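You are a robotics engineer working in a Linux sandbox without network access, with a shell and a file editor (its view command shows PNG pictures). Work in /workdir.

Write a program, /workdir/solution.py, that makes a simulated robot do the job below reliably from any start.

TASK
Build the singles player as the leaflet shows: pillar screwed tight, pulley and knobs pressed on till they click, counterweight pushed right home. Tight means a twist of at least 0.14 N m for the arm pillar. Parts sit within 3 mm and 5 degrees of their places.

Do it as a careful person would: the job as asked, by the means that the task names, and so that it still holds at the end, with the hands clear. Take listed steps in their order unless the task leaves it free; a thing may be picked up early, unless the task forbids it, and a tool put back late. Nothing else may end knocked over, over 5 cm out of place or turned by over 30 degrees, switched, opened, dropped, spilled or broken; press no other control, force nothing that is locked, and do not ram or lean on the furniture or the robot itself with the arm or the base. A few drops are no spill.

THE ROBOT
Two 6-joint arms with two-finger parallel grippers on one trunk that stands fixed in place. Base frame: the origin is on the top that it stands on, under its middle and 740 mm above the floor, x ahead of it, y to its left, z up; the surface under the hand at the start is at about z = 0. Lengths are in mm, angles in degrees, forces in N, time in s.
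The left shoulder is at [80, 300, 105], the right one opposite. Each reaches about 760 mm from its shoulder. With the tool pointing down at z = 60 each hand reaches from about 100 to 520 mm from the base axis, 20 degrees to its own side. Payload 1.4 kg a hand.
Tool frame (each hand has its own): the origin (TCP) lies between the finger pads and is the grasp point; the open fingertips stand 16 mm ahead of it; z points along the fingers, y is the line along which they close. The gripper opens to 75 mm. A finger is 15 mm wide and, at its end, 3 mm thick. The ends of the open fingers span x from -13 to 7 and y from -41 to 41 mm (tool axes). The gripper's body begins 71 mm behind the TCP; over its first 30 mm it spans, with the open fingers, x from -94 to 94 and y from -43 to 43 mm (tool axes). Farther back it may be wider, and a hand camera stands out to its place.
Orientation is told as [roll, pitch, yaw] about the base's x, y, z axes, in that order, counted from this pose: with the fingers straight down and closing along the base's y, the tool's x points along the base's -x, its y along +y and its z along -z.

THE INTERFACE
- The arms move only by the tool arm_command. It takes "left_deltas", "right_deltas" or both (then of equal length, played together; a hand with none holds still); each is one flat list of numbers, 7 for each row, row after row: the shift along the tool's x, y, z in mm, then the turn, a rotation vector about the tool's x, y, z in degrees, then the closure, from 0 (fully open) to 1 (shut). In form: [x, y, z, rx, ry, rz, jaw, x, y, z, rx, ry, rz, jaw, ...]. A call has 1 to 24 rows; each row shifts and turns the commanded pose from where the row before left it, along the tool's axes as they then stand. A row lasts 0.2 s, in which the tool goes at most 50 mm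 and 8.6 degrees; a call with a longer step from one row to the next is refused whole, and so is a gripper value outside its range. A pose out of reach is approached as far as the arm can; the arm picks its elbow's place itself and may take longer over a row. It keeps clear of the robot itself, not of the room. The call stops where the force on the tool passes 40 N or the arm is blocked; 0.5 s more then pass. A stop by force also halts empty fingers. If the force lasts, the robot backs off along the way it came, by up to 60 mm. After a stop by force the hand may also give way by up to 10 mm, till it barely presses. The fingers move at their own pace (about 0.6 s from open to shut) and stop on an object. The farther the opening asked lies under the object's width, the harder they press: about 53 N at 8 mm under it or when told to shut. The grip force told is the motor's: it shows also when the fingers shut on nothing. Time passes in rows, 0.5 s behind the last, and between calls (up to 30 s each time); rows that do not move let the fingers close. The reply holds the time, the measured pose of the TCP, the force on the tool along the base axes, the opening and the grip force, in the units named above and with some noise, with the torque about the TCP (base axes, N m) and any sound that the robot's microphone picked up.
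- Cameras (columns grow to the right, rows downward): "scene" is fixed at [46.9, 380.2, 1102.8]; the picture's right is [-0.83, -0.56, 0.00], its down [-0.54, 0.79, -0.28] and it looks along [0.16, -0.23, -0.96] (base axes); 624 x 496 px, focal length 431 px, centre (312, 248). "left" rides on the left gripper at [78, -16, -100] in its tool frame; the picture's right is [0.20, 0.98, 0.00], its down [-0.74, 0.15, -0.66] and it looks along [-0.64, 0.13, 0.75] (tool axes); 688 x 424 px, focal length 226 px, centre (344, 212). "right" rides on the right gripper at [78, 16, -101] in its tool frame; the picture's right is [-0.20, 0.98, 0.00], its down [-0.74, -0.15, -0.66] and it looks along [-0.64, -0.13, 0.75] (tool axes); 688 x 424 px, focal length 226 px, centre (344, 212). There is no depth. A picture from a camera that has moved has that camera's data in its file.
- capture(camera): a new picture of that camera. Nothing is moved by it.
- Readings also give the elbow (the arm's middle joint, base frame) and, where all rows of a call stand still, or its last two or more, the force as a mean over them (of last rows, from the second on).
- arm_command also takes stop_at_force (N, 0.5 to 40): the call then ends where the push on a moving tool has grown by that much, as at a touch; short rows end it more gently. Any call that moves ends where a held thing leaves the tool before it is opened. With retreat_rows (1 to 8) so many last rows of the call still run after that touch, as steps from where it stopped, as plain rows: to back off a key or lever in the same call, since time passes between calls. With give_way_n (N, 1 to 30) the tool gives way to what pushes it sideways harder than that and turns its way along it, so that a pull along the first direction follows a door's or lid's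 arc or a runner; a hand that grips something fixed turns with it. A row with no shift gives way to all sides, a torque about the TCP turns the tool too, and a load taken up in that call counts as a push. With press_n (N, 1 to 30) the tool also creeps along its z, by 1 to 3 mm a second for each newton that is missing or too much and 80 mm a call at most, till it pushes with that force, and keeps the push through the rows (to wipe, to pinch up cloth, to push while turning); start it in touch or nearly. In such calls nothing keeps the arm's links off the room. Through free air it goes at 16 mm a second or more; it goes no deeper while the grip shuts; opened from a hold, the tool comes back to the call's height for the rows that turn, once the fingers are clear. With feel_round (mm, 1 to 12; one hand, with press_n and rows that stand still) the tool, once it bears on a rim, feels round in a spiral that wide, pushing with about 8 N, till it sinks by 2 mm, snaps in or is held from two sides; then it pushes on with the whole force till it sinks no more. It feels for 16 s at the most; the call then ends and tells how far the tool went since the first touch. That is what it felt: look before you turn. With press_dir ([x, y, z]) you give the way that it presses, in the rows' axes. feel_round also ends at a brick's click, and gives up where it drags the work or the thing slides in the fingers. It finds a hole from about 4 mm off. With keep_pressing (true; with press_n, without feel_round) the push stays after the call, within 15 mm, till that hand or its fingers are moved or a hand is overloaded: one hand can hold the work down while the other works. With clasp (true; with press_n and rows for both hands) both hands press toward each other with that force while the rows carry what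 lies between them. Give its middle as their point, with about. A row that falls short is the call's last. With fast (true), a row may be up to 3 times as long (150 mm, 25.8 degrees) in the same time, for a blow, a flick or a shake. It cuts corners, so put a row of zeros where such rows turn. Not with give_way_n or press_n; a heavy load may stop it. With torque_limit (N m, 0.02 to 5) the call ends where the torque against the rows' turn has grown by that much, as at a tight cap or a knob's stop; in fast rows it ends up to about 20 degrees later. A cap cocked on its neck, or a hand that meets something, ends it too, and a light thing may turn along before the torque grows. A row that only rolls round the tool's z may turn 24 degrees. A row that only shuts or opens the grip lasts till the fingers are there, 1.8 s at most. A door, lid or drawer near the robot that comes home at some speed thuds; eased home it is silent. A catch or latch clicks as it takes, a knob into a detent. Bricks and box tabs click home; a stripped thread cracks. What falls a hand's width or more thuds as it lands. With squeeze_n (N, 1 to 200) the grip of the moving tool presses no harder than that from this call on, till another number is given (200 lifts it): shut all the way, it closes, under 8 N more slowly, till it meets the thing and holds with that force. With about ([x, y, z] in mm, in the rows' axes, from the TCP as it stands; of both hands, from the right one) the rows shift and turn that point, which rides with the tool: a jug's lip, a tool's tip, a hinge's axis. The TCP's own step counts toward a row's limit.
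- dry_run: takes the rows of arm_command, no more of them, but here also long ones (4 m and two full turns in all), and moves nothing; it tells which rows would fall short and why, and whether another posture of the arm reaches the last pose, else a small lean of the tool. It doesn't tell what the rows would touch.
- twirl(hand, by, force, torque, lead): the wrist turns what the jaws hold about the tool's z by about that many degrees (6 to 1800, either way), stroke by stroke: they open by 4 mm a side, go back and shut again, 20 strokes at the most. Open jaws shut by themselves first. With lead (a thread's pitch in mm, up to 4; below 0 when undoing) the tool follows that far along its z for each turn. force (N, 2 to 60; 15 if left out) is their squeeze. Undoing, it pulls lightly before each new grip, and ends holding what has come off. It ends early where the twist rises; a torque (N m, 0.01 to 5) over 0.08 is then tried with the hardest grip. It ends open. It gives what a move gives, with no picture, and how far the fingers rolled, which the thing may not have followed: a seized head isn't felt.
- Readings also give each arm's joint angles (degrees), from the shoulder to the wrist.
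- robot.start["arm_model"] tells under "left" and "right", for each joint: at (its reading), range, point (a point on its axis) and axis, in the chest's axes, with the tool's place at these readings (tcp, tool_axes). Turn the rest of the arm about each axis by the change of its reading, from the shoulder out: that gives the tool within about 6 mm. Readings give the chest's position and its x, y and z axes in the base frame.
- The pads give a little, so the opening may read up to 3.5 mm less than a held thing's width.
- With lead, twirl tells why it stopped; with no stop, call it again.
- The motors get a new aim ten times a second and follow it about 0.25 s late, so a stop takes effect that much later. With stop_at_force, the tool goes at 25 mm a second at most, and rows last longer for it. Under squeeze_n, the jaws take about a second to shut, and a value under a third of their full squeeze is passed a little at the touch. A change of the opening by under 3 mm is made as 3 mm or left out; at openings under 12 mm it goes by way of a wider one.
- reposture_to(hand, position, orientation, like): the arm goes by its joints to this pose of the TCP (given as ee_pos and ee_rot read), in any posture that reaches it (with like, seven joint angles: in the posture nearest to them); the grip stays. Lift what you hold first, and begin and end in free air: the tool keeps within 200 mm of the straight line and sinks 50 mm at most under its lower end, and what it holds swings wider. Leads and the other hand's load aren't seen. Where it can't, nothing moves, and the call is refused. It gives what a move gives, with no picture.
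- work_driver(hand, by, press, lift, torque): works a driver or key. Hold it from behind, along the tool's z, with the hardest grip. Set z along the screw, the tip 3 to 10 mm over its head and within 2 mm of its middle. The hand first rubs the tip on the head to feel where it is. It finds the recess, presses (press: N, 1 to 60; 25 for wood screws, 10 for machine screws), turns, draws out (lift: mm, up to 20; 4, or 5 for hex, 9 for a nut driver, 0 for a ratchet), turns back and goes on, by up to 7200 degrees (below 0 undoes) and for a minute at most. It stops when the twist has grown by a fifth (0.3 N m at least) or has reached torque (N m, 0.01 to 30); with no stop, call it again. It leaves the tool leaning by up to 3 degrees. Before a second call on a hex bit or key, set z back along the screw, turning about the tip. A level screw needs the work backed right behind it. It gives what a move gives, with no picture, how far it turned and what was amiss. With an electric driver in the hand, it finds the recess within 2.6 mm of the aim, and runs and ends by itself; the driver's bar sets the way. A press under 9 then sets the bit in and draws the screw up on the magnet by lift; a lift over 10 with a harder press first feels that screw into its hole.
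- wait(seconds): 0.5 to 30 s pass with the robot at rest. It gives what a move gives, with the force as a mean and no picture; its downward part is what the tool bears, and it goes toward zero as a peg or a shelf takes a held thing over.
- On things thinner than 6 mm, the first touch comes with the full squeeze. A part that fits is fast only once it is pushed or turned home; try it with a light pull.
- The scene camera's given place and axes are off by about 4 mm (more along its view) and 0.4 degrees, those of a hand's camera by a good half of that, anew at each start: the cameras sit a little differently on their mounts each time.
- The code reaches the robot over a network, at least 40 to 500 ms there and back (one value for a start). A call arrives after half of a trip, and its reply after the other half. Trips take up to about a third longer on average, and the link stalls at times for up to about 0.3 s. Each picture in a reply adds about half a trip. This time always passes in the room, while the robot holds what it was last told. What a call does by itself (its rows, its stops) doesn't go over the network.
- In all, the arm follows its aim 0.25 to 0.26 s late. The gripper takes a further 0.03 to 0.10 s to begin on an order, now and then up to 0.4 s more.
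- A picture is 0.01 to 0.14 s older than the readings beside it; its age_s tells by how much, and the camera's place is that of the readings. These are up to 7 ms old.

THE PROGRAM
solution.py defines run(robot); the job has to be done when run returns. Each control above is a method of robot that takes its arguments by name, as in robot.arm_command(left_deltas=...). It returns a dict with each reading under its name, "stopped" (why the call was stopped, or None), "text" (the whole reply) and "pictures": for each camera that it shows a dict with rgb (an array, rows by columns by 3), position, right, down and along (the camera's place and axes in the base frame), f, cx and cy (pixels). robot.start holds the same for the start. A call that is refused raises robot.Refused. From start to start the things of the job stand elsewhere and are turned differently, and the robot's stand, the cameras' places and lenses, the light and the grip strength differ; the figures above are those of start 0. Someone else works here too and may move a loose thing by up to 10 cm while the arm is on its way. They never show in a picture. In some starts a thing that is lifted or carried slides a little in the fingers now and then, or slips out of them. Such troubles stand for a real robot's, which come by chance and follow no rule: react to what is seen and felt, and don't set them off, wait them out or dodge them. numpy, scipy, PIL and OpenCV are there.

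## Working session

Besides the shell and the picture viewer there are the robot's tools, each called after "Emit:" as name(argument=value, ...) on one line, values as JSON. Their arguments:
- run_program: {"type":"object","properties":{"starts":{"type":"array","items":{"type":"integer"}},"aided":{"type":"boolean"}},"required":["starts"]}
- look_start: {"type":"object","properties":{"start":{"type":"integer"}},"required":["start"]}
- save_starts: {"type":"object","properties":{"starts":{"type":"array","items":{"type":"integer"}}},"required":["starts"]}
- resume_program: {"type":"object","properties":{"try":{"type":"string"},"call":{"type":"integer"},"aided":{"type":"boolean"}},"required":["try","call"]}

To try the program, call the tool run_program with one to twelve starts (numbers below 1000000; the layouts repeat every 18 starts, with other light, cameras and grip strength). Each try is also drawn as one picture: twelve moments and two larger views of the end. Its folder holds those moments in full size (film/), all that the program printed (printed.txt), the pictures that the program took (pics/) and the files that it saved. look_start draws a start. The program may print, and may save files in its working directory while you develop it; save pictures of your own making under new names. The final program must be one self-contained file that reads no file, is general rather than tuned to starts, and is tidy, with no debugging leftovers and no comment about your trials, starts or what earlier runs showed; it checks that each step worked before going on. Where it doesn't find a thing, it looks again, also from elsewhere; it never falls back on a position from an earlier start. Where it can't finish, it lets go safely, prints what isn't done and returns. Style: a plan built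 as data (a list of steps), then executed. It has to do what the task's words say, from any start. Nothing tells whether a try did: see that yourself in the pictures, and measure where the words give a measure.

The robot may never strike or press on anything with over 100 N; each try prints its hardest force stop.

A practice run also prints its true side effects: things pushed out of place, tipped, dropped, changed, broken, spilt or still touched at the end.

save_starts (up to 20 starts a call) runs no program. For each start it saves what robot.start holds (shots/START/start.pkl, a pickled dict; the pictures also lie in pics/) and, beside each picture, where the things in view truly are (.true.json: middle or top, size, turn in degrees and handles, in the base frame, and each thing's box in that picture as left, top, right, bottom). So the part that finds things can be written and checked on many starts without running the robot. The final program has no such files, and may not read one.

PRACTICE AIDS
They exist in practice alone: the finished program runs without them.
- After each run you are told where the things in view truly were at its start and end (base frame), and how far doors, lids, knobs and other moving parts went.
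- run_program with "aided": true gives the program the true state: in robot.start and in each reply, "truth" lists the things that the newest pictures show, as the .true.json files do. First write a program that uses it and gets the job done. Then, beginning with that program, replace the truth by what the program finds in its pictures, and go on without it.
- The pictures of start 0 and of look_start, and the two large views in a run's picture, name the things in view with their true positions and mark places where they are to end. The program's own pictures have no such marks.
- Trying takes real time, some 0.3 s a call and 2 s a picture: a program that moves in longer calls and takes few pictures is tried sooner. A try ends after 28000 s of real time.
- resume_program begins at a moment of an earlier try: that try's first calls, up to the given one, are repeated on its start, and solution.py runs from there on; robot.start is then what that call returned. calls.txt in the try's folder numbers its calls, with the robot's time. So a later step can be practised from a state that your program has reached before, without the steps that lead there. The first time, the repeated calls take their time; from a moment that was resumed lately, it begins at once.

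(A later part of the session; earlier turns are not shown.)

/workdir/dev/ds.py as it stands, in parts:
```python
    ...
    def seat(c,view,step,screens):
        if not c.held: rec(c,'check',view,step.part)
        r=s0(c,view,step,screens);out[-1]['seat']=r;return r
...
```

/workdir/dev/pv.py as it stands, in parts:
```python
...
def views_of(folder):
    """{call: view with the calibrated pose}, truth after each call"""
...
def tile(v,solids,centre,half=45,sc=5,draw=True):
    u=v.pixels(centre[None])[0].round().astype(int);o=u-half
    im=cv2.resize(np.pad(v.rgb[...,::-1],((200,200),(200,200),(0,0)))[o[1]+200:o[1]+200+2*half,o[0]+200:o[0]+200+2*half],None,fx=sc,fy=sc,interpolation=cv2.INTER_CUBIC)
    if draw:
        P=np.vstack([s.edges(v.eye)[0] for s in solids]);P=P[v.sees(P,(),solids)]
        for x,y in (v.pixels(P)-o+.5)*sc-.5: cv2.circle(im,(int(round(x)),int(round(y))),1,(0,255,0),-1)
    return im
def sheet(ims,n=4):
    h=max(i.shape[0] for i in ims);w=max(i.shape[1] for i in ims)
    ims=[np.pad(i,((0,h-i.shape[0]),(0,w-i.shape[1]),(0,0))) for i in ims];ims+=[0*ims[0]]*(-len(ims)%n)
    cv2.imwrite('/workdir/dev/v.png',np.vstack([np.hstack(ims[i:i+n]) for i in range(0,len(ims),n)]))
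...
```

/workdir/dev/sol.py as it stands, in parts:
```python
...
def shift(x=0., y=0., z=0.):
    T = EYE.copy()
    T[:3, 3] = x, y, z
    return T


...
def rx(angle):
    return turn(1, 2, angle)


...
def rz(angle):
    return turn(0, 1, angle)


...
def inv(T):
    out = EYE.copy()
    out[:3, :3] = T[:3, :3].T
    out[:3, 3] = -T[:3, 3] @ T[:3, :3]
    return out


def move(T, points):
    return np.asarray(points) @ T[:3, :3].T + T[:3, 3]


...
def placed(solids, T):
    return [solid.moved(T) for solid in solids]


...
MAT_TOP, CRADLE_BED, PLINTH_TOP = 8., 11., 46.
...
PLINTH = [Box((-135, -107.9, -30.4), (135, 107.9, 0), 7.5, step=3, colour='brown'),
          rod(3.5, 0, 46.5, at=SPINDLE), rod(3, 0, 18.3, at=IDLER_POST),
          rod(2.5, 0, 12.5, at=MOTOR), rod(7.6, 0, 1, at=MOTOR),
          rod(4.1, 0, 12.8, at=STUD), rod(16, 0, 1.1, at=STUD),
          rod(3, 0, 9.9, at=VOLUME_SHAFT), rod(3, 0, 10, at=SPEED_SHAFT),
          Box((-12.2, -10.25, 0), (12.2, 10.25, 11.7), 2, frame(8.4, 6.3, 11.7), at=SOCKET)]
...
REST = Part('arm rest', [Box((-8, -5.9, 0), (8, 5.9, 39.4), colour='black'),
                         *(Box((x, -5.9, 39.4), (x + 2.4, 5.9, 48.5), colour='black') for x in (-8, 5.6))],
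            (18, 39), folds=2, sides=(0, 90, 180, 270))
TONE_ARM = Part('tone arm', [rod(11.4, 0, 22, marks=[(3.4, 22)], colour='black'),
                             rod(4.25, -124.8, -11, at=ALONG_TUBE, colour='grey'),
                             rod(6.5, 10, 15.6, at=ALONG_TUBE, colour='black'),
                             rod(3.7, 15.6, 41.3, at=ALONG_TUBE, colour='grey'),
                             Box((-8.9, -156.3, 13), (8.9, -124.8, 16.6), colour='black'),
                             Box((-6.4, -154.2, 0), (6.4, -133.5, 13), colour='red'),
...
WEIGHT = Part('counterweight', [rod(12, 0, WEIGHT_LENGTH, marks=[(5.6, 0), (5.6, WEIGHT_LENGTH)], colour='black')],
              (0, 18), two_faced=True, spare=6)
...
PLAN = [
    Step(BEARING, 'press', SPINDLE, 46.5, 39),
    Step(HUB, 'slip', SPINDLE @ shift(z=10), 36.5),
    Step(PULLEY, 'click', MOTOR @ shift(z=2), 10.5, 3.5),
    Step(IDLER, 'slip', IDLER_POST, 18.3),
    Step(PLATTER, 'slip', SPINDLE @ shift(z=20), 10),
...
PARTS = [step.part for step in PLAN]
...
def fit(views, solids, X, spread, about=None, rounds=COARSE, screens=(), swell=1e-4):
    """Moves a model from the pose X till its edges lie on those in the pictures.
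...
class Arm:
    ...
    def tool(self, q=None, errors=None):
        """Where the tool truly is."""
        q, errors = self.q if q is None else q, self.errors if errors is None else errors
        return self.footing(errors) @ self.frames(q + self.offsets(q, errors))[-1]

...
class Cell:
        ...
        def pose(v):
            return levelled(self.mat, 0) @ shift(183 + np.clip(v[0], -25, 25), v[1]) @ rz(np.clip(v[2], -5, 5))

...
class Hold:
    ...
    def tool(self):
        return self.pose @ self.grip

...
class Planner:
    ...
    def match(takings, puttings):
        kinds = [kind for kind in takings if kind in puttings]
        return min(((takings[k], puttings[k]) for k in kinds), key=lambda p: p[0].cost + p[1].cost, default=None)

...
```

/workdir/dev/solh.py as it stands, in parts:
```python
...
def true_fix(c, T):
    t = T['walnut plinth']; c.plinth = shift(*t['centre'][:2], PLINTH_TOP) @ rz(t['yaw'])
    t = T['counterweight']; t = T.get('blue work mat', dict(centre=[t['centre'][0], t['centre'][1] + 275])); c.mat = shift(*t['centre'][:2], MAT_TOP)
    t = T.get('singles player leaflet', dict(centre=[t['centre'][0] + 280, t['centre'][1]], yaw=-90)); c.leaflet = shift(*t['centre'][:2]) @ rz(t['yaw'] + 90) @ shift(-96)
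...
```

```bash
cd /workdir; for s in 38 41 43 40; do echo "=== $s"; awk '/checkpoint.*built 8/{f=1} /checkpoint.*built 9/{f=0} f' runs/020_start$s/log.txt | cut -c1-200 | head -34; done
```

```text
=== 38
== checkpoint 834: built 8
[834 t1283] plan tone arm right final cost [0. 0.] q [-14.  17. 108.  49.  88. -15.] [  2.   7. 103.  63.  90.   1.]
[836 t1288] study arm merit [0.77 0.67] change [ 1.8 -2.1  0.   0.   0.  -0.3] at [ 365. -385.   19.] 0  TRUE [308.0, -390.0, 19.0] yaw -90.0 tilt 0
[839 t1294] grasp right lean 7 width 0.1 miss [0.2 0.  0.8 0.  0.1 0.4]
[841 t1296]   held sup 0.68 330 slid [ 0.4 -0.5 -1.5  0.   0.1 -0.1] 
[843 t1299]   held sup 0.65 327 slid [ 1.2 -0.4 -2.4  0.   0.1  0. ]  TRUE rel[-0.2  4.2 36. ] yaw -90.0 tilt 0
[843 t1299]   seat sup [0.72] [-0.1  0.3 -1.4 -0.6 -0.1  0.4]
    [847] creep 28.5 True short 27.6 lateral [-0.1  0.   0. ] rot [ 0.1  1.2 -0.2]
[848 t1306]   held sup 0.66 327 slid [ 1.2 -0.3 -2.7  0.   0.1 -0.1]  TRUE rel[-0.2  4.2 26. ] yaw -89.0 tilt 2
[848 t1306]   seat sup [0.72] [ 0.2  0.2 -1.2 -0.7  0.1  0.3]
    [851] creep 21.5 False short 27.2 lateral [-0.4  0.7  0. ] rot [ 0.2  1.2 -0.4]
   [853] arm_command press_n=8 feel_round=9 : the right tool went since the first touch: [1.1, -0.5, -0.1]
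    [856] push 4 short 27.1 miss [ -4.1   0.2 -26.1   0.2  -0.5   0.1] f [ 0. -1. 11.] 
[856 t1334] enter 27.1 of 24
[859 t1337]   held sup 0.66 326 slid [ 1.6 -0.3 -2.9  0.   0.1 -0.1]  TRUE rel[-0.2  3.2 27. ] yaw -90.0 tilt 1
[859 t1337]   seat sup [0.74] [ 0.6  0.2 -1.3 -0.7  0.1  0.1]
    [862] creep 28.5 True short 28.3 lateral [-0.4 -0.2  0.1] rot [ 0.2  0.7 -0.1]
[863 t1342]   held sup 0.66 329 slid [ 3.8  0.4 -6.8  0.   0.1 -0.1]  TRUE rel[-0.2  4.2 26. ] yaw -90.0 tilt 1
[863 t1342]   seat sup [0.75] [ 0.9  0.2 -1.5 -0.7  0.1  0.2]
    [868] creep 21.5 False short 30.7 lateral [-0.2  0.6  0. ] rot [ 0.2  1.5 -0.1]
   [870] arm_command press_n=8 feel_round=9 : the right tool went since the first touch: [1.0, -0.3, -0.2]
    [873] push 4 short 31.3 miss [ -4.6   1.7 -30.3   0.2  -0.5  -0.1] f [ 3. -1. 12.] 
[873 t1374] enter 31.3 of 24
[876 t1377]   held sup 0.61 329 slid [ 1.5 -0.4 -2.5  0.   0.1 -0.1]  TRUE rel[-0.2  7.2 25. ] yaw -90.0 tilt 0
[876 t1377]   seat sup [0.7] [-0.8  0.3 -1.5 -0.8  0.1  0.4]
    [878] creep 28.5 True short 28.3 lateral [-0.5 -0.4  0.1] rot [-0.1  0.5 -0.1]
[879 t1380]   held sup 0.66 329 slid [ 1.7 -0.3 -3.3  0.   0.1  0. ]  TRUE rel[-0.2  6.2 26. ] yaw -89.0 tilt 1
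[879 t1380]   seat sup [0.73] [ 0.3  0.1 -1.4 -0.7  0.2  0.3]
    [884] creep 21.5 False short 27.5 lateral [-0.4  0.2  0.1] rot [ 0.3  1.1 -0.1]
   [886] arm_command press_n=8 feel_round=9 : the right tool went since the first touch: [1.0, -0.2, -0.1]
    [889] push 4 short 28.1 miss [ -4.7   0.8 -27.   -0.1  -0.4  -0.1] f [ 1. -2. 12.] 
[889 t1411] enter 28.1 of 24
[892 t1414]   held sup 0.65 328 slid [ 1.6 -0.4 -2.8  0.   0.1  0. ]  TRUE rel[-0.2  7.2 28. ] yaw -90.0 tilt 1
[892 t1414]   seat sup [0.72] [-0.3 -0.5 -2.4 -0.8 -0.1  0.4]
=== 41
== checkpoint 509: built 8
[509 t859] plan tone arm right final cost [0. 0.] q [  8.  18. 106.  41.  83.  -9.] [26. 17. 89. 57. 84. -3.]
[511 t863] study arm merit [0.85 0.8 ] change [ 0.8 -0.4  0.   0.   0.   0. ] at [ 414. -236.   19.] 0  TRUE [358.0, -240.0, 19.0] yaw -90.0 tilt 0
[514 t868] grasp right lean 15 width -0.3 miss [ 0.8 -0.1  0.4 -0.4  0.5  0. ]
[516 t870]   held sup 0.73 282 slid [ 0.6  0.  -0.4  0.  -0.1 -0.3] 
[518 t872]   held sup 0.78 282 slid [ 2.4  0.5 -2.7 -0.1 -0.1 -0.5]  TRUE rel[-0.2  2.4 35. ] yaw -78.0 tilt 1
[518 t872]   seat sup [0.82] [ 0.2 -0.6 -0.4 -0.1 -0.1  0. ]
    [522] creep 28.5 True short 28.2 lateral [-0.7  0.4  0.2] rot [-0.3  0.2 -0.4]
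[523 t877]   held sup 0.81 285 slid [ 2.2  0.7 -2.5 -0.9  1.1 -1.2]  TRUE rel[-1.9  3.8 26. ] yaw -77.0 tilt 0
[523 t877]   seat sup [0.81] [ 0.7 -0.1 -0.8 -0.1  0.   0. ]
    [531] creep 21.5 False short 27.1 lateral [-0.5  0.1  0.1] rot [0.  1.5 0.1]
   [533] arm_command press_n=8 feel_round=9 : the right tool went since the first touch: [0.6, 1.3, -0.1]
    [536] push 4 short 26.5 miss [ -8.7   0.  -24.4   0.1  -0.6  -0.2] f [ 3.  2. 13.] 
[536 t907] enter 26.5 of 24
[539 t909]   held sup 0.81 286 slid [ 2.   0.4 -2.7 -1.9  2.3 -2.9]  TRUE rel[-0.5  5.6 28. ] yaw -77.0 tilt 1
[539 t909]   seat sup [0.82] [ 0.7  0.  -0.6 -0.1  0.   0. ]
    [541] creep 28.5 True short 28.9 lateral [ 0.7  0.1 -0.2] rot [ 0.   0.7 -0.1]
[542 t912]   held sup 0.79 286 slid [ 2.   0.4 -2.7 -1.8  2.3 -3. ]  TRUE rel[ 0.   3.4 25. ] yaw -79.0 tilt 1
[542 t912]   seat sup [0.82] [-0.6 -0.4  0.  -0.1  0.1  0.2]
    [548] creep 21.5 False short 26.2 lateral [ 0.1 -0.2  0. ] rot [-0.1  0.4  0.1]
   [550] arm_command press_n=8 feel_round=9 : the right tool went since the first touch: [0.7, 1.5, 0.1]
    [553] push 4 short 26.0 miss [ -8.5  -1.6 -23.9  -0.1  -1.   -0.1] f [ 1.  2. 10.] 
[553 t940] enter 26.0 of 24
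[556 t942]   held sup 0.79 286 slid [ 2.   0.3 -2.7 -2.2  2.2 -3.1]  TRUE rel[-0.7  4.6 27. ] yaw -78.0 tilt 2
[556 t942]   seat sup [0.81] [ 1.   0.  -0.7 -0.2  0.   0. ]
    [559] creep 28.5 True short 28.4 lateral [ 0.3 -0.2 -0.1] rot [0.3 0.2 0.1]
[560 t946]   held sup 0.78 286 slid [ 2.   0.3 -2.7 -2.1  2.4 -3.2]  TRUE rel[ 0.4  5.4 24. ] yaw -79.0 tilt 2
[560 t946]   seat sup [0.81] [-0.2  0.   0.4  0.   0.1  0.2]
    [564] creep 21.5 False short 25.8 lateral [ 0.2 -0.1 -0.1] rot [0.1 1.  0. ]
   [566] arm_command press_n=8 feel_round=9 : the right tool went since the first touch: [0.6, 1.4, 0.2]
    [569] push 4 short 25.5 miss [ -8.5  -1.5 -23.4   0.2  -0.5  -0.1] f [ 0.  2. 10.] 
[569 t972] enter 25.5 of 24
[572 t974]   held sup 0.78 286 slid [ 2.2  0.3 -3.  -2.3  2.4 -3.5]  TRUE rel[-1.3  6.8 28. ] yaw -78.0 tilt 2
[572 t974]   seat sup [0.8] [ 0.9  0.5 -0.6 -0.2  0.1  0. ]
=== 43
== checkpoint 480: built 8
[480 t807] plan tone arm right final cost [0. 0.] q [  9.  20. 103.  45.  85. -14.] [24. 20. 87. 60. 89.  1.]
[482 t811] study arm merit [0.87 0.8 ] change [ 1.4 -1.   0.   0.   0.  -0.7] at [ 415. -237.   19.] 0  TRUE [358.0, -240.0, 19.0] yaw -90.0 tilt 0
[487 t818] grasp right lean 15 width -0.6 miss [-0.2 -0.1  1.1  0.  -0.2  0.1]
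[489 t819]   held sup 0.76 286 slid [ 0.5  0.4 -2.  -1.6  0.7 -5. ] 
[491 t822]   held sup 0.78 286 slid [ 1.5  0.6 -3.1 -2.6  1.  -5. ]  TRUE rel[ 2.8  1.2 37. ] yaw -85.0 tilt 0
[491 t822]   seat sup [0.81] [-0.4 -0.8 -0.7 -0.2 -0.3  0. ]
    [499] creep 28.5 True short 27.4 lateral [ 0.4 -0.2 -0.1] rot [ 0.1  0.5 -0.1]
[500 t830]   held sup 0.77 283 slid [ 0.9  0.3 -2.4 -2.6  1.  -4.9]  TRUE rel[-2.2  5.2 24. ] yaw -90.0 tilt 2
[500 t830]   seat sup [0.77] [ 0.1 -0.6 -0.5 -0.2 -0.3  0. ]
    [503] creep 21.5 False short 26.6 lateral [-0.5 -0.3  0.1] rot [0.1 0.7 0. ]
   [505] arm_command press_n=8 feel_round=9 : the right tool went since the first touch: [1.3, 0.1, 0.0]
    [508] push 4 short 26.7 miss [ -8.7   0.3 -24.6   0.3  -0.6   0.3] f [ 2.  1. 12.] 
[508 t856] enter 26.7 of 24
[511 t858]   held sup 0.78 284 slid [ 1.2  0.4 -2.9 -3.   0.8 -5. ]  TRUE rel[-3.2  5.2 26. ] yaw -91.0 tilt 2
[511 t858]   seat sup [0.77] [-0.5 -0.5 -0.4 -0.2 -0.4  0. ]
    [515] creep 28.5 True short 28.9 lateral [-0.2 -0.2  0.1] rot [0.  0.7 0.3]
[516 t863]   held sup 0.79 284 slid [ 0.7  0.3 -2.2 -2.4  1.2 -5.2]  TRUE rel[-3.2  5.2 26. ] yaw -91.0 tilt 2
[516 t863]   seat sup [0.78] [ 0.6 -0.4 -0.6 -0.2 -0.3 -0.1]
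    [519] creep 21.5 False short 28.3 lateral [ 0.8 -0.1 -0.2] rot [0.7 1.7 0.1]
   [521] arm_command press_n=8 feel_round=9 : the right tool went since the first touch: [1.3, 0.2, -0.1]
    [524] push 4 short 26.4 miss [ -7.2   1.3 -24.7   0.   -0.6   0.3] f [ 4.  1. 13.] 
[524 t888] enter 26.4 of 24
[527 t891]   held sup 0.78 283 slid [ 0.8  0.4 -2.5 -2.3  1.1 -5.4]  TRUE rel[-2.2  3.2 27. ] yaw -91.0 tilt 2
[527 t891]   seat sup [0.79] [-0.8 -0.7 -0.3 -0.3 -0.3  0.2]
    [530] creep 28.5 True short 28.8 lateral [ 1.   0.6 -0.3] rot [0.2 0.9 0.2]
[531 t894]   held sup 0.78 284 slid [ 1.1  0.4 -2.6 -2.4  1.3 -5.4]  TRUE rel[-3.2  4.2 27. ] yaw -90.0 tilt 1
[531 t894]   seat sup [0.77] [ 0.4 -0.2 -0.6 -0.2 -0.3  0. ]
    [540] creep 21.5 False short 26.6 lateral [-0.4 -0.1  0.1] rot [0.7 0.2 0.3]
   [542] arm_command press_n=8 feel_round=9 : the right tool went since the first touch: [1.5, 0.2, 0.0]
    [545] push 4 short 27.1 miss [ -9.3   0.6 -24.9   0.1  -0.6   0.5] f [ 1.  0. 10.] 
[545 t924] enter 27.1 of 24
[548 t927]   held sup 0.77 284 slid [ 1.1  0.5 -2.7 -2.7  1.4 -5.5]  TRUE rel[-3.2  8.2 27. ] yaw -91.0 tilt 1
[548 t927]   seat sup [0.78] [-0.6 -0.3 -0.5 -0.1 -0.3  0.1]
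=== 40
== checkpoint 1212: built 8
[1212 t1537] plan tone arm left final cost [0.1 0.1] q [44. 47. 60. 57. 95. 17.] [34. 37. 61. 66. 95. 13.]
   [1213] arm_command : head pan, tilt: [18.6, 61.9]
   [1214] arm_command : head pan, tilt: [18.6, 61.9]
   [1215] arm_command : head pan, tilt: [18.6, 61.9]
   [1216] arm_command : head pan, tilt: [18.6, 61.9]
[1217 t1553] study arm merit [0.78 0.7 ] change [ 0.2 -1.1  0.   0.   0.  -0.4] at [415. -35.  19.] 0  TRUE [358.0, -39.0, 19.0] yaw -90.0 tilt 0
   [1218] arm_command : head pan, tilt: [18.6, 61.9]
   [1219] arm_command : head pan, tilt: [18.6, 61.9]
   [1220] arm_command : head pan, tilt: [18.6, 61.9]
   [1221] arm_command : head pan, tilt: [18.6, 61.9]
   [1222] arm_command squeeze_n=200 : head pan, tilt: [18.6, 61.9]
[1222 t1560] grasp left lean 15 width -0.7 miss [-0.7  0.1  0.9  0.7  0.  -0.1]
   [1223] arm_command : head pan, tilt: [18.6, 61.9]
[1224 t1561]   held sup 0.54 293 slid [ 1.6  0.2 -2.9  2.1 -9.8  4.9] 
   [1225] arm_command : head pan, tilt: [18.6, 61.9]
[1226 t1564]   held sup 0.68 290 slid [ 1.4 -0.4 -4.9  3.4  1.4  6.2]  TRUE rel[-9.2  3.2 32. ] yaw -90.0 tilt 0
[1226 t1564]   seat sup [0.74] [-0.3  0.3  0.6 -0.2  0.  -0.1]
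   [1227] arm_command : head pan, tilt: [18.6, 61.9]
   [1228] arm_command : head pan, tilt: [18.6, 61.9]
    [1228] creep 28.5 True short 28.1 lateral [-0.2  1.5  0.1] rot [ 0.3  0.5 -0.1]
[1229 t1568]   held sup 0.67 289 slid [ 0.9 -0.3 -4.5  3.4  1.3  6.2]  TRUE rel[-2.6  8.5 24. ] yaw -83.0 tilt 2
[1229 t1568]   seat sup [0.73] [ 1.2 -0.6 -0.3 -0.2 -0.1 -0.2]
   [1230] arm_command : head pan, tilt: [18.6, 61.9]
   [1231] arm_command : head pan, tilt: [18.6, 61.9]
   [1232] arm_command : head pan, tilt: [18.6, 61.9]
    [1232] creep 21.5 False short 28.9 lateral [0.1 0.7 0. ] rot [ 0.8  0.6 -0.2]
   [1233] arm_command : head pan, tilt: [18.6, 61.9]
   [1234] arm_command press_n=8 feel_round=9 : the left tool went since the first touch: [1.0, 0.0, 0.1] | head pan, tilt: [18.6, 61.9]
   [1235] reposture_to hand=left position=[443.99999999999994, 46.400000000000034, 119.19999999999996] orientation=[np.float64(-1.5000000000000038), np.float64(-20.300000000000022), np.float64(-13.299
   [1236] arm_command : head pan, tilt: [18.6, 61.9]
   [1237] arm_command : head pan, tilt: [18.6, 61.9]
    [1237] push 4 short 27.8 miss [ -9.3   3.6 -25.5   0.6  -0.9   0. ] f [ 4. -2.  7.] 
[1237 t1596] enter 27.8 of 24
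```

```bash
cd /workdir; for s in 38 41 43 40; do echo "=== $s"; grep -E "check (arm|rest|counterw)|squeez|TROUBLE" runs/020_start$s/log.txt | cut -c1-200 | head -24; done; for s in 38 41; do echo "=== $s"; awk '/checkpoint.*built 9/{f=1} f' runs/020_start$s/log.txt | cut -c1-200 | head -40; done; cat /tmp/a.txt /tmp/b.txt
```

```text
=== 38
[834 t1283] check rest merit [0.66 0.56] [-0.2  0.4 -1.7  0.   0.2 -1.5] fast False  TRUE rel[-0.4  0.  -0.2] yaw -90.0 tilt 0 plinth [290.0, -190.0] -90.0
[912 t1442] check arm merit [0.77 0.75] [-0.2 -1.8  2.1 -0.9 -0.2  0.2] fast False  TRUE rel[-0.2  0.2  0. ] yaw -89.0 tilt 0 plinth [290.0, -190.0] -90.0
[914 t1445] check arm merit [0.79 0.75] [-0.1 -1.7  2.1 -0.5 -0.2  0.2] fast False  TRUE rel[-0.2  0.2  0. ] yaw -89.0 tilt 0 plinth [290.0, -190.0] -90.0
[993 t1608] check arm merit [0.77 0.74] [ 0.  -1.2  1.3 -0.8 -0.1  0.3] fast False  TRUE rel[-0.2  0.2  0. ] yaw -89.0 tilt 0 plinth [290.0, -190.0] -90.0
[1022 t1652] check counterweight merit [0.67 0.62] [-0.3  1.  10.   0.8 -0.7  0. ] fast False  TRUE rel[-1.3  0.  10. ] yaw -89.0 tilt 90 plinth [290.0, -190.0] -90.0
[1022 t1652] TROUBLE counterweight no hand has room to push the counterweight home
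[1024 t1655] check counterweight merit [0.64 0.58] [-0.3  0.9 10.   0.8 -0.7  0. ] fast False  TRUE rel[-1.3  0.  10. ] yaw -89.0 tilt 90 plinth [290.0, -190.0] -90.0
[1024 t1655] TROUBLE counterweight no hand has room to push the counterweight home
[1026 t1658] check counterweight merit [0.62 0.55] [-0.3  0.8  9.9  0.6 -0.5  0. ] fast False  TRUE rel[-1.3  0.  10. ] yaw -89.0 tilt 90 plinth [290.0, -190.0] -90.0
[1026 t1658] TROUBLE counterweight no hand has room to push the counterweight home
[1028 t1660] check counterweight merit [0.66 0.6 ] [-0.3  0.7  9.8  0.7 -0.7  0. ] fast False  TRUE rel[-1.3  0.  10. ] yaw -89.0 tilt 90 plinth [290.0, -190.0] -90.0
[1028 t1660] TROUBLE counterweight no hand has room to push the counterweight home
=== 41
[509 t859] check rest merit [0.76 0.74] [-0.3  0.5 -1.1 -0.6  0.  -0.3] fast False  TRUE rel[ 0.  -0.6 -0.2] yaw -78.0 tilt 0 plinth [314.0, -37.0] -78.0
[626 t1078] TROUBLE tone arm the tone arm does not go on
[750 t1307] TROUBLE tone arm the tone arm does not go on
[849 t1462] check arm merit [0.82 0.82] [ 0.3 -1.8  1.6 -0.9  0.1 -0.3] fast False  TRUE rel[-0.6  0.5  0. ] yaw -78.0 tilt 0 plinth [315.0, -37.0] -78.0
[880 t1498] check counterweight merit [0.73 0.72] [ 0.1  1.1 10.4  1.   0.6  0. ] fast False  TRUE rel[-0.7  0.  10.3] yaw -79.0 tilt 90 plinth [315.0, -37.0] -78.0
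[880 t1498] TROUBLE counterweight no hand has room to push the counterweight home
[882 t1499] check counterweight merit [0.76 0.76] [ 0.1  1.  10.4  1.   0.6  0. ] fast False  TRUE rel[-0.7  0.  10.3] yaw -79.0 tilt 90 plinth [315.0, -37.0] -78.0
[882 t1499] TROUBLE counterweight no hand has room to push the counterweight home
[884 t1501] check counterweight merit [0.76 0.75] [ 0.1  1.1 10.4  1.   0.5  0. ] fast False  TRUE rel[-0.7  0.  10.3] yaw -79.0 tilt 90 plinth [315.0, -37.0] -78.0
[884 t1501] TROUBLE counterweight no hand has room to push the counterweight home
[886 t1503] check counterweight merit [0.73 0.73] [ 0.1  1.1 10.4  0.8  0.5  0. ] fast False  TRUE rel[-0.7  0.  10.3] yaw -79.0 tilt 90 plinth [315.0, -37.0] -78.0
[886 t1503] TROUBLE counterweight no hand has room to push the counterweight home
=== 43
[480 t807] check rest merit [0.79 0.73] [ 0.2  0.3 -1.4 -0.4  0.3  0.6] fast False  TRUE rel[-0.4  0.  -0.2] yaw -89.0 tilt 0 plinth [340.0, -40.0] -90.0
[599 t1026] TROUBLE tone arm the tone arm does not go on
[737 t1264] TROUBLE tone arm the tone arm does not go on
[868 t1495] TROUBLE tone arm the tone arm does not go on
[997 t1725] TROUBLE tone arm the tone arm does not go on
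=== 40
   [120] arm_command squeeze_n=200 : head pan, tilt: [18.6, 61.9]
[177 t354] TROUBLE platter hub the left arm was stopped
   [178] arm_command squeeze_n=200 : head pan, tilt: [18.6, 61.9]
   [229] arm_command squeeze_n=200 : head pan, tilt: [18.6, 61.9]
   [258] arm_command squeeze_n=200 : head pan, tilt: [18.6, 61.9]
   [290] arm_command squeeze_n=200 : head pan, tilt: [18.6, 61.9]
   [317] arm_command squeeze_n=200 : head pan, tilt: [18.6, 61.9]
   [359] arm_command squeeze_n=200 : head pan, tilt: [18.6, 61.9]
   [539] arm_command squeeze_n=200 : head pan, tilt: [18.6, 61.9]
   [705] arm_command squeeze_n=200 : head pan, tilt: [18.6, 61.9]
[802 t796] TROUBLE arm pillar the arm pillar is not where it was
   [803] arm_command squeeze_n=200 : head pan, tilt: [18.6, 61.9]
[934 t1084] TROUBLE arm pillar the arm pillar is not where it was
   [935] arm_command squeeze_n=200 : head pan, tilt: [18.6, 61.9]
   [1035] arm_command squeeze_n=200 : head pan, tilt: [18.6, 61.9]
[1060 t1214] TROUBLE arm pillar the plinth is not where it was
   [1061] arm_command squeeze_n=200 : head pan, tilt: [18.6, 61.9]
   [1091] arm_command squeeze_n=15 : head pan, tilt: [18.6, 61.9]
   [1094] arm_command squeeze_n=200 : head pan, tilt: [18.6, 61.9]
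   [1101] arm_command squeeze_n=15 : head pan, tilt: [18.6, 61.9]
   [1104] arm_command squeeze_n=200 : head pan, tilt: [18.6, 61.9]
   [1107] arm_command squeeze_n=15 : head pan, tilt: [18.6, 61.9]
   [1110] arm_command squeeze_n=200 : head pan, tilt: [18.6, 61.9]
   [1112] arm_command squeeze_n=15 : head pan, tilt: [18.6, 61.9]
=== 38
== checkpoint 993: built 9
[993 t1608] plan counterweight right final cost [0. 0.] q [-32.  11. 113.  50.  86. -32.] [ 2. 12. 96. 65. 90.  1.]
[995 t1612] study counterweight merit [0.81 0.75] change [ 0.   0.3  1.1 -0.4  0.   0. ] at [ 307. -465.   23.] 90  TRUE [305.0, -465.0, 23.0] yaw -90.0 tilt 90
[999 t1620] grasp right lean 8 width -0.9 miss [ 0.6 -0.2  0.8 -0.2 -0.1  0.3]
[1001 t1622]   held sup 0.8 143 slid [-0.6 -1.   1.4  0.   0.   0. ] 
[1003 t1627]   held sup 0.69 135 slid [-0.3 -1.   1.   0.   0.   0. ]  TRUE rel[-1.3 -1.  37. ] yaw -90.0 tilt 90
[1003 t1627]   seat sup [0.65] [-0.6 -0.2 -0.4  0.  -0.4 -0.2]
    [1006] creep 30.2 True short 30.7 lateral [-0.1  0.1 -0.5] rot [0.1 0.2 0.5]
[1007 t1632]   held sup 0.79 112 slid [-0.7 -1.   1.5  0.   0.   0. ]  TRUE rel[-1.3 -2.  29. ] yaw -90.0 tilt 90
[1007 t1632]   seat sup [0.67] [-0.4  0.  -0.4 -0.1 -0.1 -0.2]
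    [1014] creep 23.2 True short 22.2 lateral [ 0.  -0.1  0.1] rot [ 0.1  1.7 -0.1]
    [1016] push 3.5 short -4.7 miss [ 4.7  0.4 -0.4  0.  -0.1  0. ] f [ 4. -1.  0.] 
[1018 t1646]   held sup 0.73 99 slid [-0.6 -1.   1.3  0.   0.   0. ]  TRUE rel[-1.3 -2.  10. ] yaw -90.0 tilt 90
[1018 t1646]   seat sup [0.66] [-0.5  0.2 -0.3 -0.3 -0.4 -0.1]
[1018 t1646] enter 11.0 of 25.7
[1022 t1652]   seat sup [0.7] [-0.2  0.6 -0.2 -0.2 -0.2 -0.2]
[1022 t1652] check counterweight merit [0.67 0.62] [-0.3  1.  10.   0.8 -0.7  0. ] fast False  TRUE rel[-1.3  0.  10. ] yaw -89.0 tilt 90 plinth [290.0, -190.0] -90.0
[1022 t1652] TROUBLE counterweight no hand has room to push the counterweight home
[1024 t1655]   seat sup [0.7] [-0.3  0.7 -0.2 -0.3 -0.2 -0.3]
[1024 t1655] check counterweight merit [0.64 0.58] [-0.3  0.9 10.   0.8 -0.7  0. ] fast False  TRUE rel[-1.3  0.  10. ] yaw -89.0 tilt 90 plinth [290.0, -190.0] -90.0
[1024 t1655] TROUBLE counterweight no hand has room to push the counterweight home
[1026 t1658]   seat sup [0.71] [-0.3  0.6 -0.1 -0.1 -0.2 -0.2]
[1026 t1658] check counterweight merit [0.62 0.55] [-0.3  0.8  9.9  0.6 -0.5  0. ] fast False  TRUE rel[-1.3  0.  10. ] yaw -89.0 tilt 90 plinth [290.0, -190.0] -90.0
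[1026 t1658] TROUBLE counterweight no hand has room to push the counterweight home
[1028 t1660]   seat sup [0.72] [-0.3  0.6 -0.1 -0.1 -0.2 -0.2]
[1028 t1660] check counterweight merit [0.66 0.6 ] [-0.3  0.7  9.8  0.7 -0.7  0. ] fast False  TRUE rel[-1.3  0.  10. ] yaw -89.0 tilt 90 plinth [290.0, -190.0] -90.0
[1028 t1660] TROUBLE counterweight no hand has room to push the counterweight home
=== 41
== checkpoint 849: built 9
[849 t1462] plan counterweight right final cost [0. 0.] q [ -5.   3. 121.  40.  86.   1.] [25. 23. 81. 60. 90. 20.]
[851 t1466] study counterweight merit [0.61 0.51] change [ 0.   2.2 -3.3  8.6  0.   0. ] at [ 350. -314.   23.] 90  TRUE [355.0, -315.0, 23.0] yaw -90.0 tilt 90
[856 t1472] grasp right lean 15 width -0.5 miss [ 0.8  0.6  0.6  0.   0.9 -0.2]
[858 t1474]   held sup 0.82 146 slid [-8.3 -1.   4.3  0.  -0.1  0. ] 
[860 t1478]   held sup 0.75 132 slid [-7.7 -0.9  3.5  0.  -0.1  0. ]  TRUE rel[ 0.6  2.  40.7] yaw -75.0 tilt 90
[860 t1478]   seat sup [0.72] [-0.9 -0.2  1.   0.4 -0.5  0. ]
    [865] creep 30.2 True short 30.7 lateral [ 0.3 -0.2  1. ] rot [-0.2  0.6  0. ]
[866 t1484]   held sup 0.82 109 slid [-6.8 -0.9  2.5  0.  -0.1  0. ]  TRUE rel[-1.1 -1.  27.7] yaw -75.0 tilt 90
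[866 t1484]   seat sup [0.76] [-0.9 -0.2  0.9  0.3 -0.5  0.1]
    [872] creep 23.2 True short 20.2 lateral [ 0.1 -1.3  0.4] rot [-0.1  2.8 -0.1]
    [874] push 3.5 short -4.9 miss [ 4.8 -1.2 -0.8 -0.3 -0.1 -0.1] f [5. 1. 1.] 
[876 t1493]   held sup 0.74 96 slid [-7.4 -0.8  3.2 -0.3 -2.4 -1.4]  TRUE rel[-0.7 -1.  10.3] yaw -75.0 tilt 91
[876 t1493]   seat sup [0.73] [-1.  -0.2  1.2  0.1 -0.3 -0.1]
[876 t1493] enter 11.5 of 25.7
[880 t1498]   seat sup [0.78] [ 0.8  0.6  1.1  0.2 -0.1 -0.2]
[880 t1498] check counterweight merit [0.73 0.72] [ 0.1  1.1 10.4  1.   0.6  0. ] fast False  TRUE rel[-0.7  0.  10.3] yaw -79.0 tilt 90 plinth [315.0, -37.0] -78.0
[880 t1498] TROUBLE counterweight no hand has room to push the counterweight home
[882 t1499]   seat sup [0.8] [ 0.7  0.5  1.2  0.2 -0.1 -0.2]
[882 t1499] check counterweight merit [0.76 0.76] [ 0.1  1.  10.4  1.   0.6  0. ] fast False  TRUE rel[-0.7  0.  10.3] yaw -79.0 tilt 90 plinth [315.0, -37.0] -78.0
[882 t1499] TROUBLE counterweight no hand has room to push the counterweight home
[884 t1501]   seat sup [0.79] [ 0.8  0.5  1.2  0.2 -0.2 -0.2]
[884 t1501] check counterweight merit [0.76 0.75] [ 0.1  1.1 10.4  1.   0.5  0. ] fast False  TRUE rel[-0.7  0.  10.3] yaw -79.0 tilt 90 plinth [315.0, -37.0] -78.0
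[884 t1501] TROUBLE counterweight no hand has room to push the counterweight home
[886 t1503]   seat sup [0.79] [ 0.7  0.4  1.2  0.2 -0.2 -0.2]
[886 t1503] check counterweight merit [0.73 0.73] [ 0.1  1.1 10.4  0.8  0.5  0. ] fast False  TRUE rel[-0.7  0.  10.3] yaw -79.0 tilt 90 plinth [315.0, -37.0] -78.0
[886 t1503] TROUBLE counterweight no hand has room to push the counterweight home
```

```bash
cd /workdir/dev; cat > r1.py <<'E'
from pv import *
ims=[]
for run,ns in (('020_start38',(836,912)),('020_start41',(511,849))):
    c,get,out,d=views_of(run)
    for n in ns:
        v=get(n);ims.append(cv2.resize(v.rgb[:330,130:560,::-1],None,fx=2.3,fy=2.3,interpolation=cv2.INTER_CUBIC))
sheet(ims,2)
E
python3 r1.py; cat /tmp/a.txt /tmp/b.txt
```

```text
(no output)
```

View /workdir/dev/v.png

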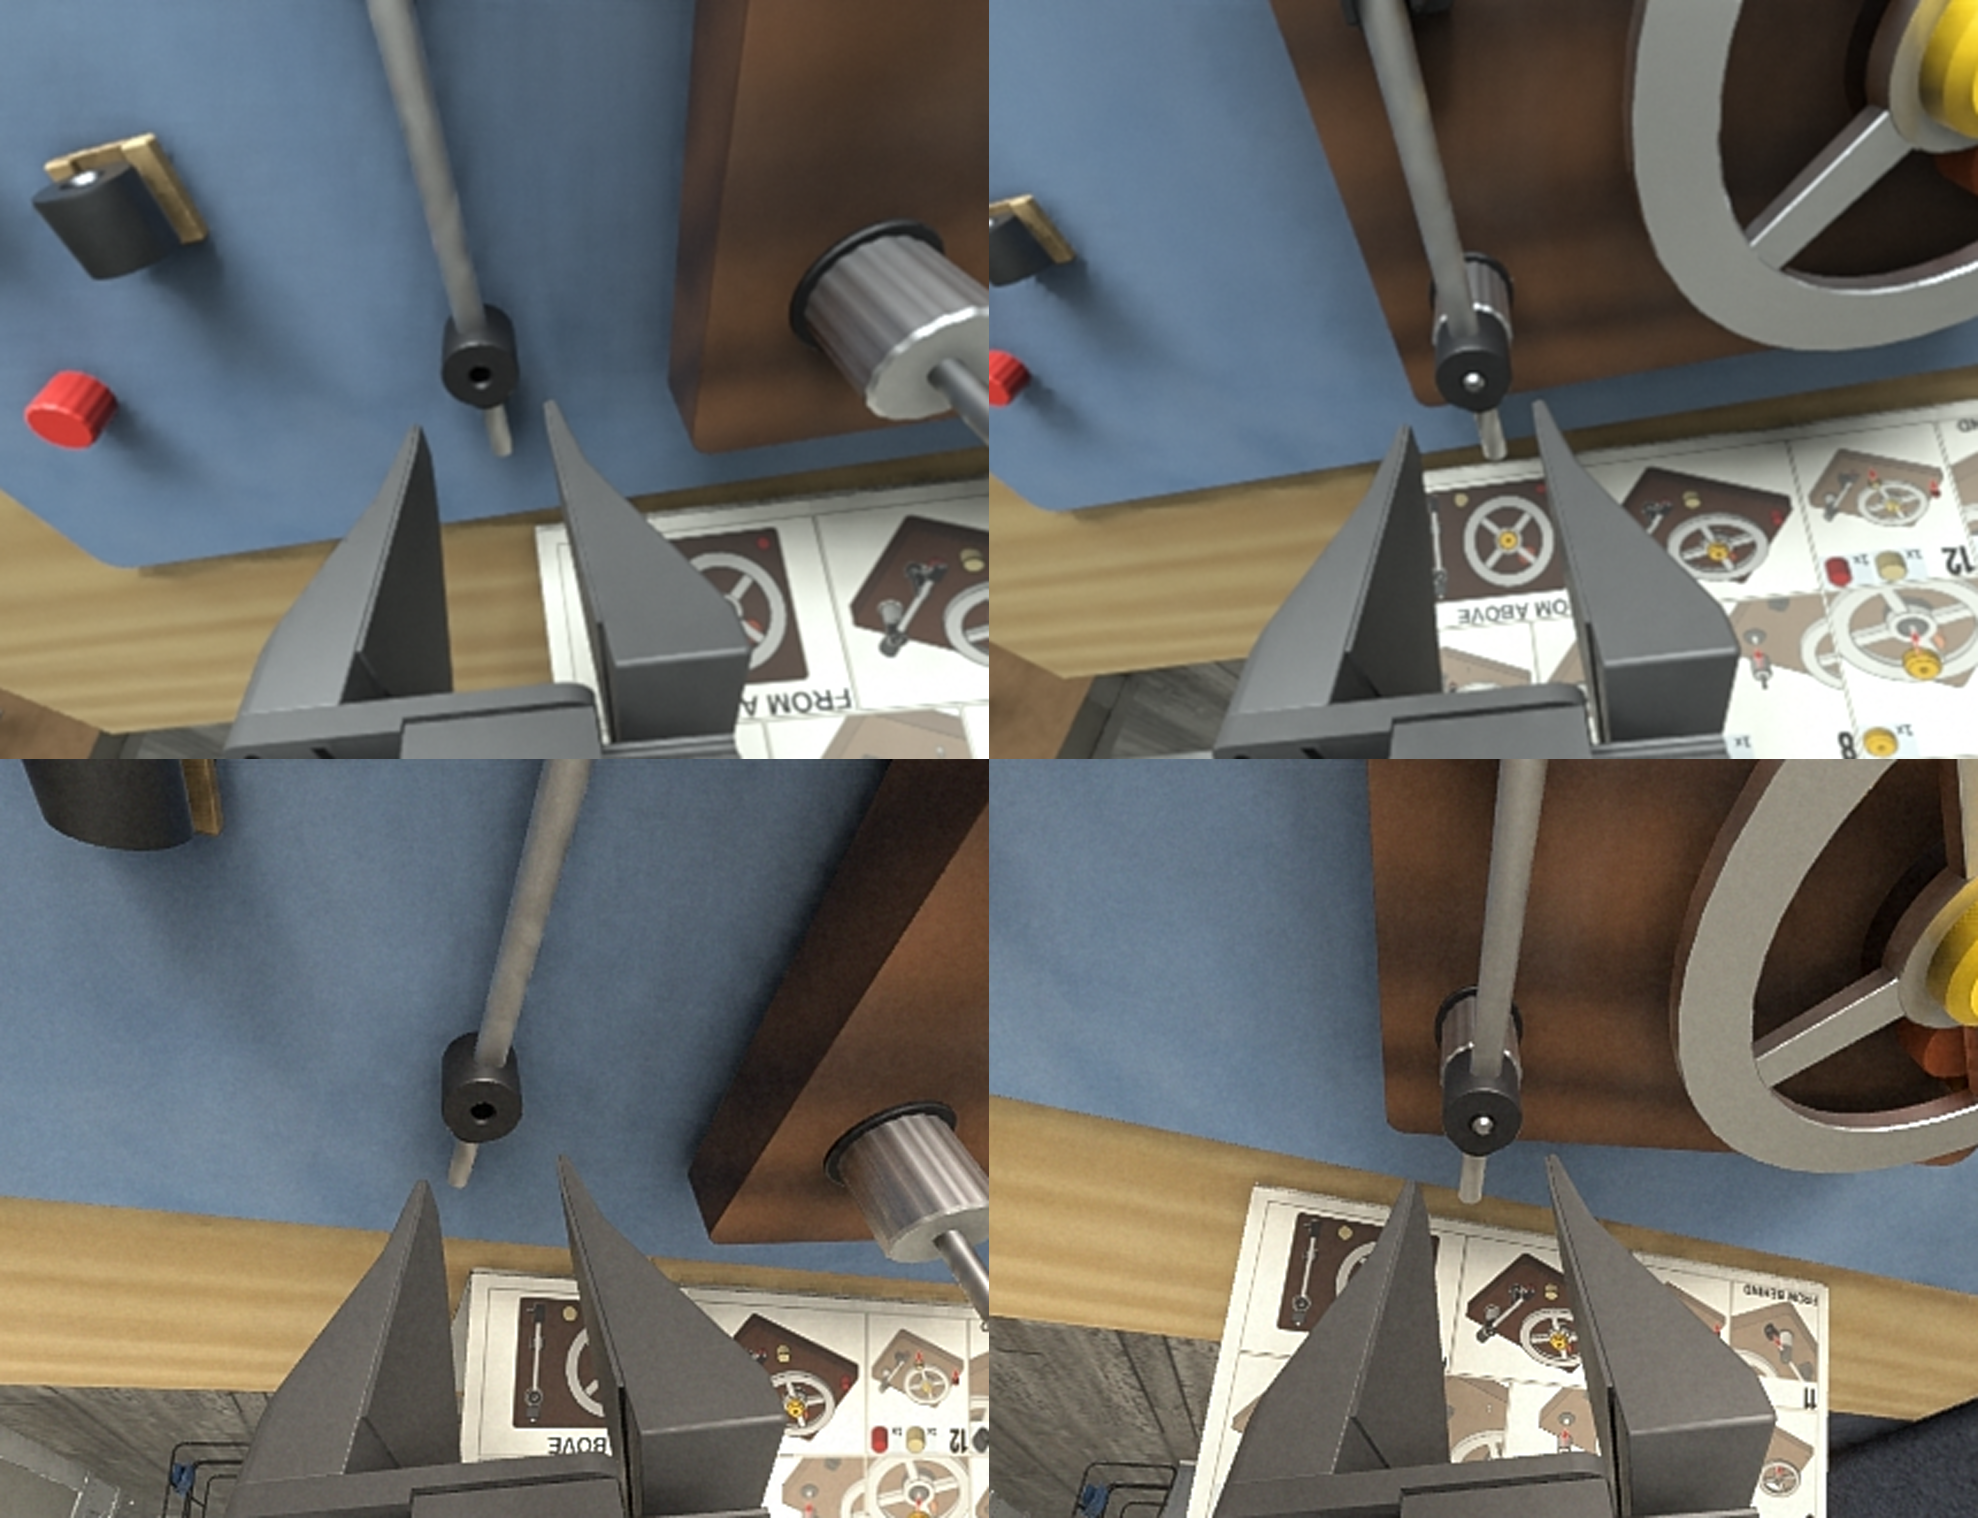

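```bash
pkill -f ds.py; cd /workdir/dev; cat > dq.py <<'E'
"""close pictures of a part straight from the logs, with the camera placed by the plinth"""
from pv import *
import pickle,os
KEYS={'rest':REST,'arm':TONE_ARM,'counterweight':WEIGHT}
def gather(run,part):
    f=f'/workdir/dev/ds/q_{run}_{part.name.split()[-1]}.pkl'
    c,get,out,d=views_of(run);k=PARTS.index(part);rows=[];built=-1;step=PLAN[k]
    seen=set()
    for l in open(f'/workdir/runs/{run}/log.txt'):
        m=re.match(r'== checkpoint \d+: built (\d+)',l)
        if m: built=int(m[1])
        m=re.match(r'\[(\d+) t\d+\] +(study|held|check)',l)
        if m and built==k and int(m[1]) in out and int(m[1]) not in seen:
            n=int(m[1]);seen.add(n);rows.append((n,m[2] if m[2]!='held' or 'TRUE' not in l else 'both'))
    R=[]
    for n,kind in rows:
        v=get(n);T=v.truth;t=T.get(part.name);p=T['walnut plinth']
        if not t: continue
        ck=d['cks'][max(x for x in d['cks'] if x<=n)];P=ck['plinth']
        TP=shift(*p['centre'][:2],PLINTH_TOP)@rz(p['yaw'])
        asm=[s for st in PLAN[:k] for s in placed(st.part.solids,st.seat)]
        f=fit([v],PLINTH+asm,P,(5,5,4,1,1,1.5),P@shift(*step.seat[:3,3]))
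        G=f.pose@inv(TP) if kind in('both','check') else P@inv(TP)
        R.append(dict(run=run,n=n,kind=kind,view=v,t=t,G=G,plinth=G@TP,seat=G@TP@step.seat,sup=f.support,asm=placed(asm,G@TP),tool=v.arm.tool(v.q),P=part,TP=TP))
    return R
def true_of(r,mid):
    t=r['t'];R=rz(t['yaw'])
    if r['P'] is WEIGHT and t['tilt']>60: R=R@rx(-90)
    return r['G']@shift(*t['centre'])@R@shift(*-np.array(mid))
def dataset(part,runs):
    return [r for run in runs for r in gather(run,part)]
E
cat > r2.py <<'E'
from dq import *
D=dataset(REST,['020_start%d'%s for s in (36,37,38,40,41,42,43)])
D=[r for r in D if r['t']['tilt']<=1]
print(len(D),[sum(r['kind']==k for r in D) for k in('study','held','both','check')])
ims=[]
for r in [r for r in D if r['kind']=='check'][:4]+[r for r in D if r['kind']=='both'][::6][:4]:
    X=true_of(r,(0,0,24.25));ims.append(tile(r['view'],placed(REST.solids,X)+placed(PLINTH[-1:],r['plinth']),move(X,(0,0,20)),half=55,sc=4))
sheet(ims)
E
time python3 r2.py
```

```text
57 [7, 7, 29, 14]
real	0m26.222s
user	0m25.834s
sys	0m1.020s
```

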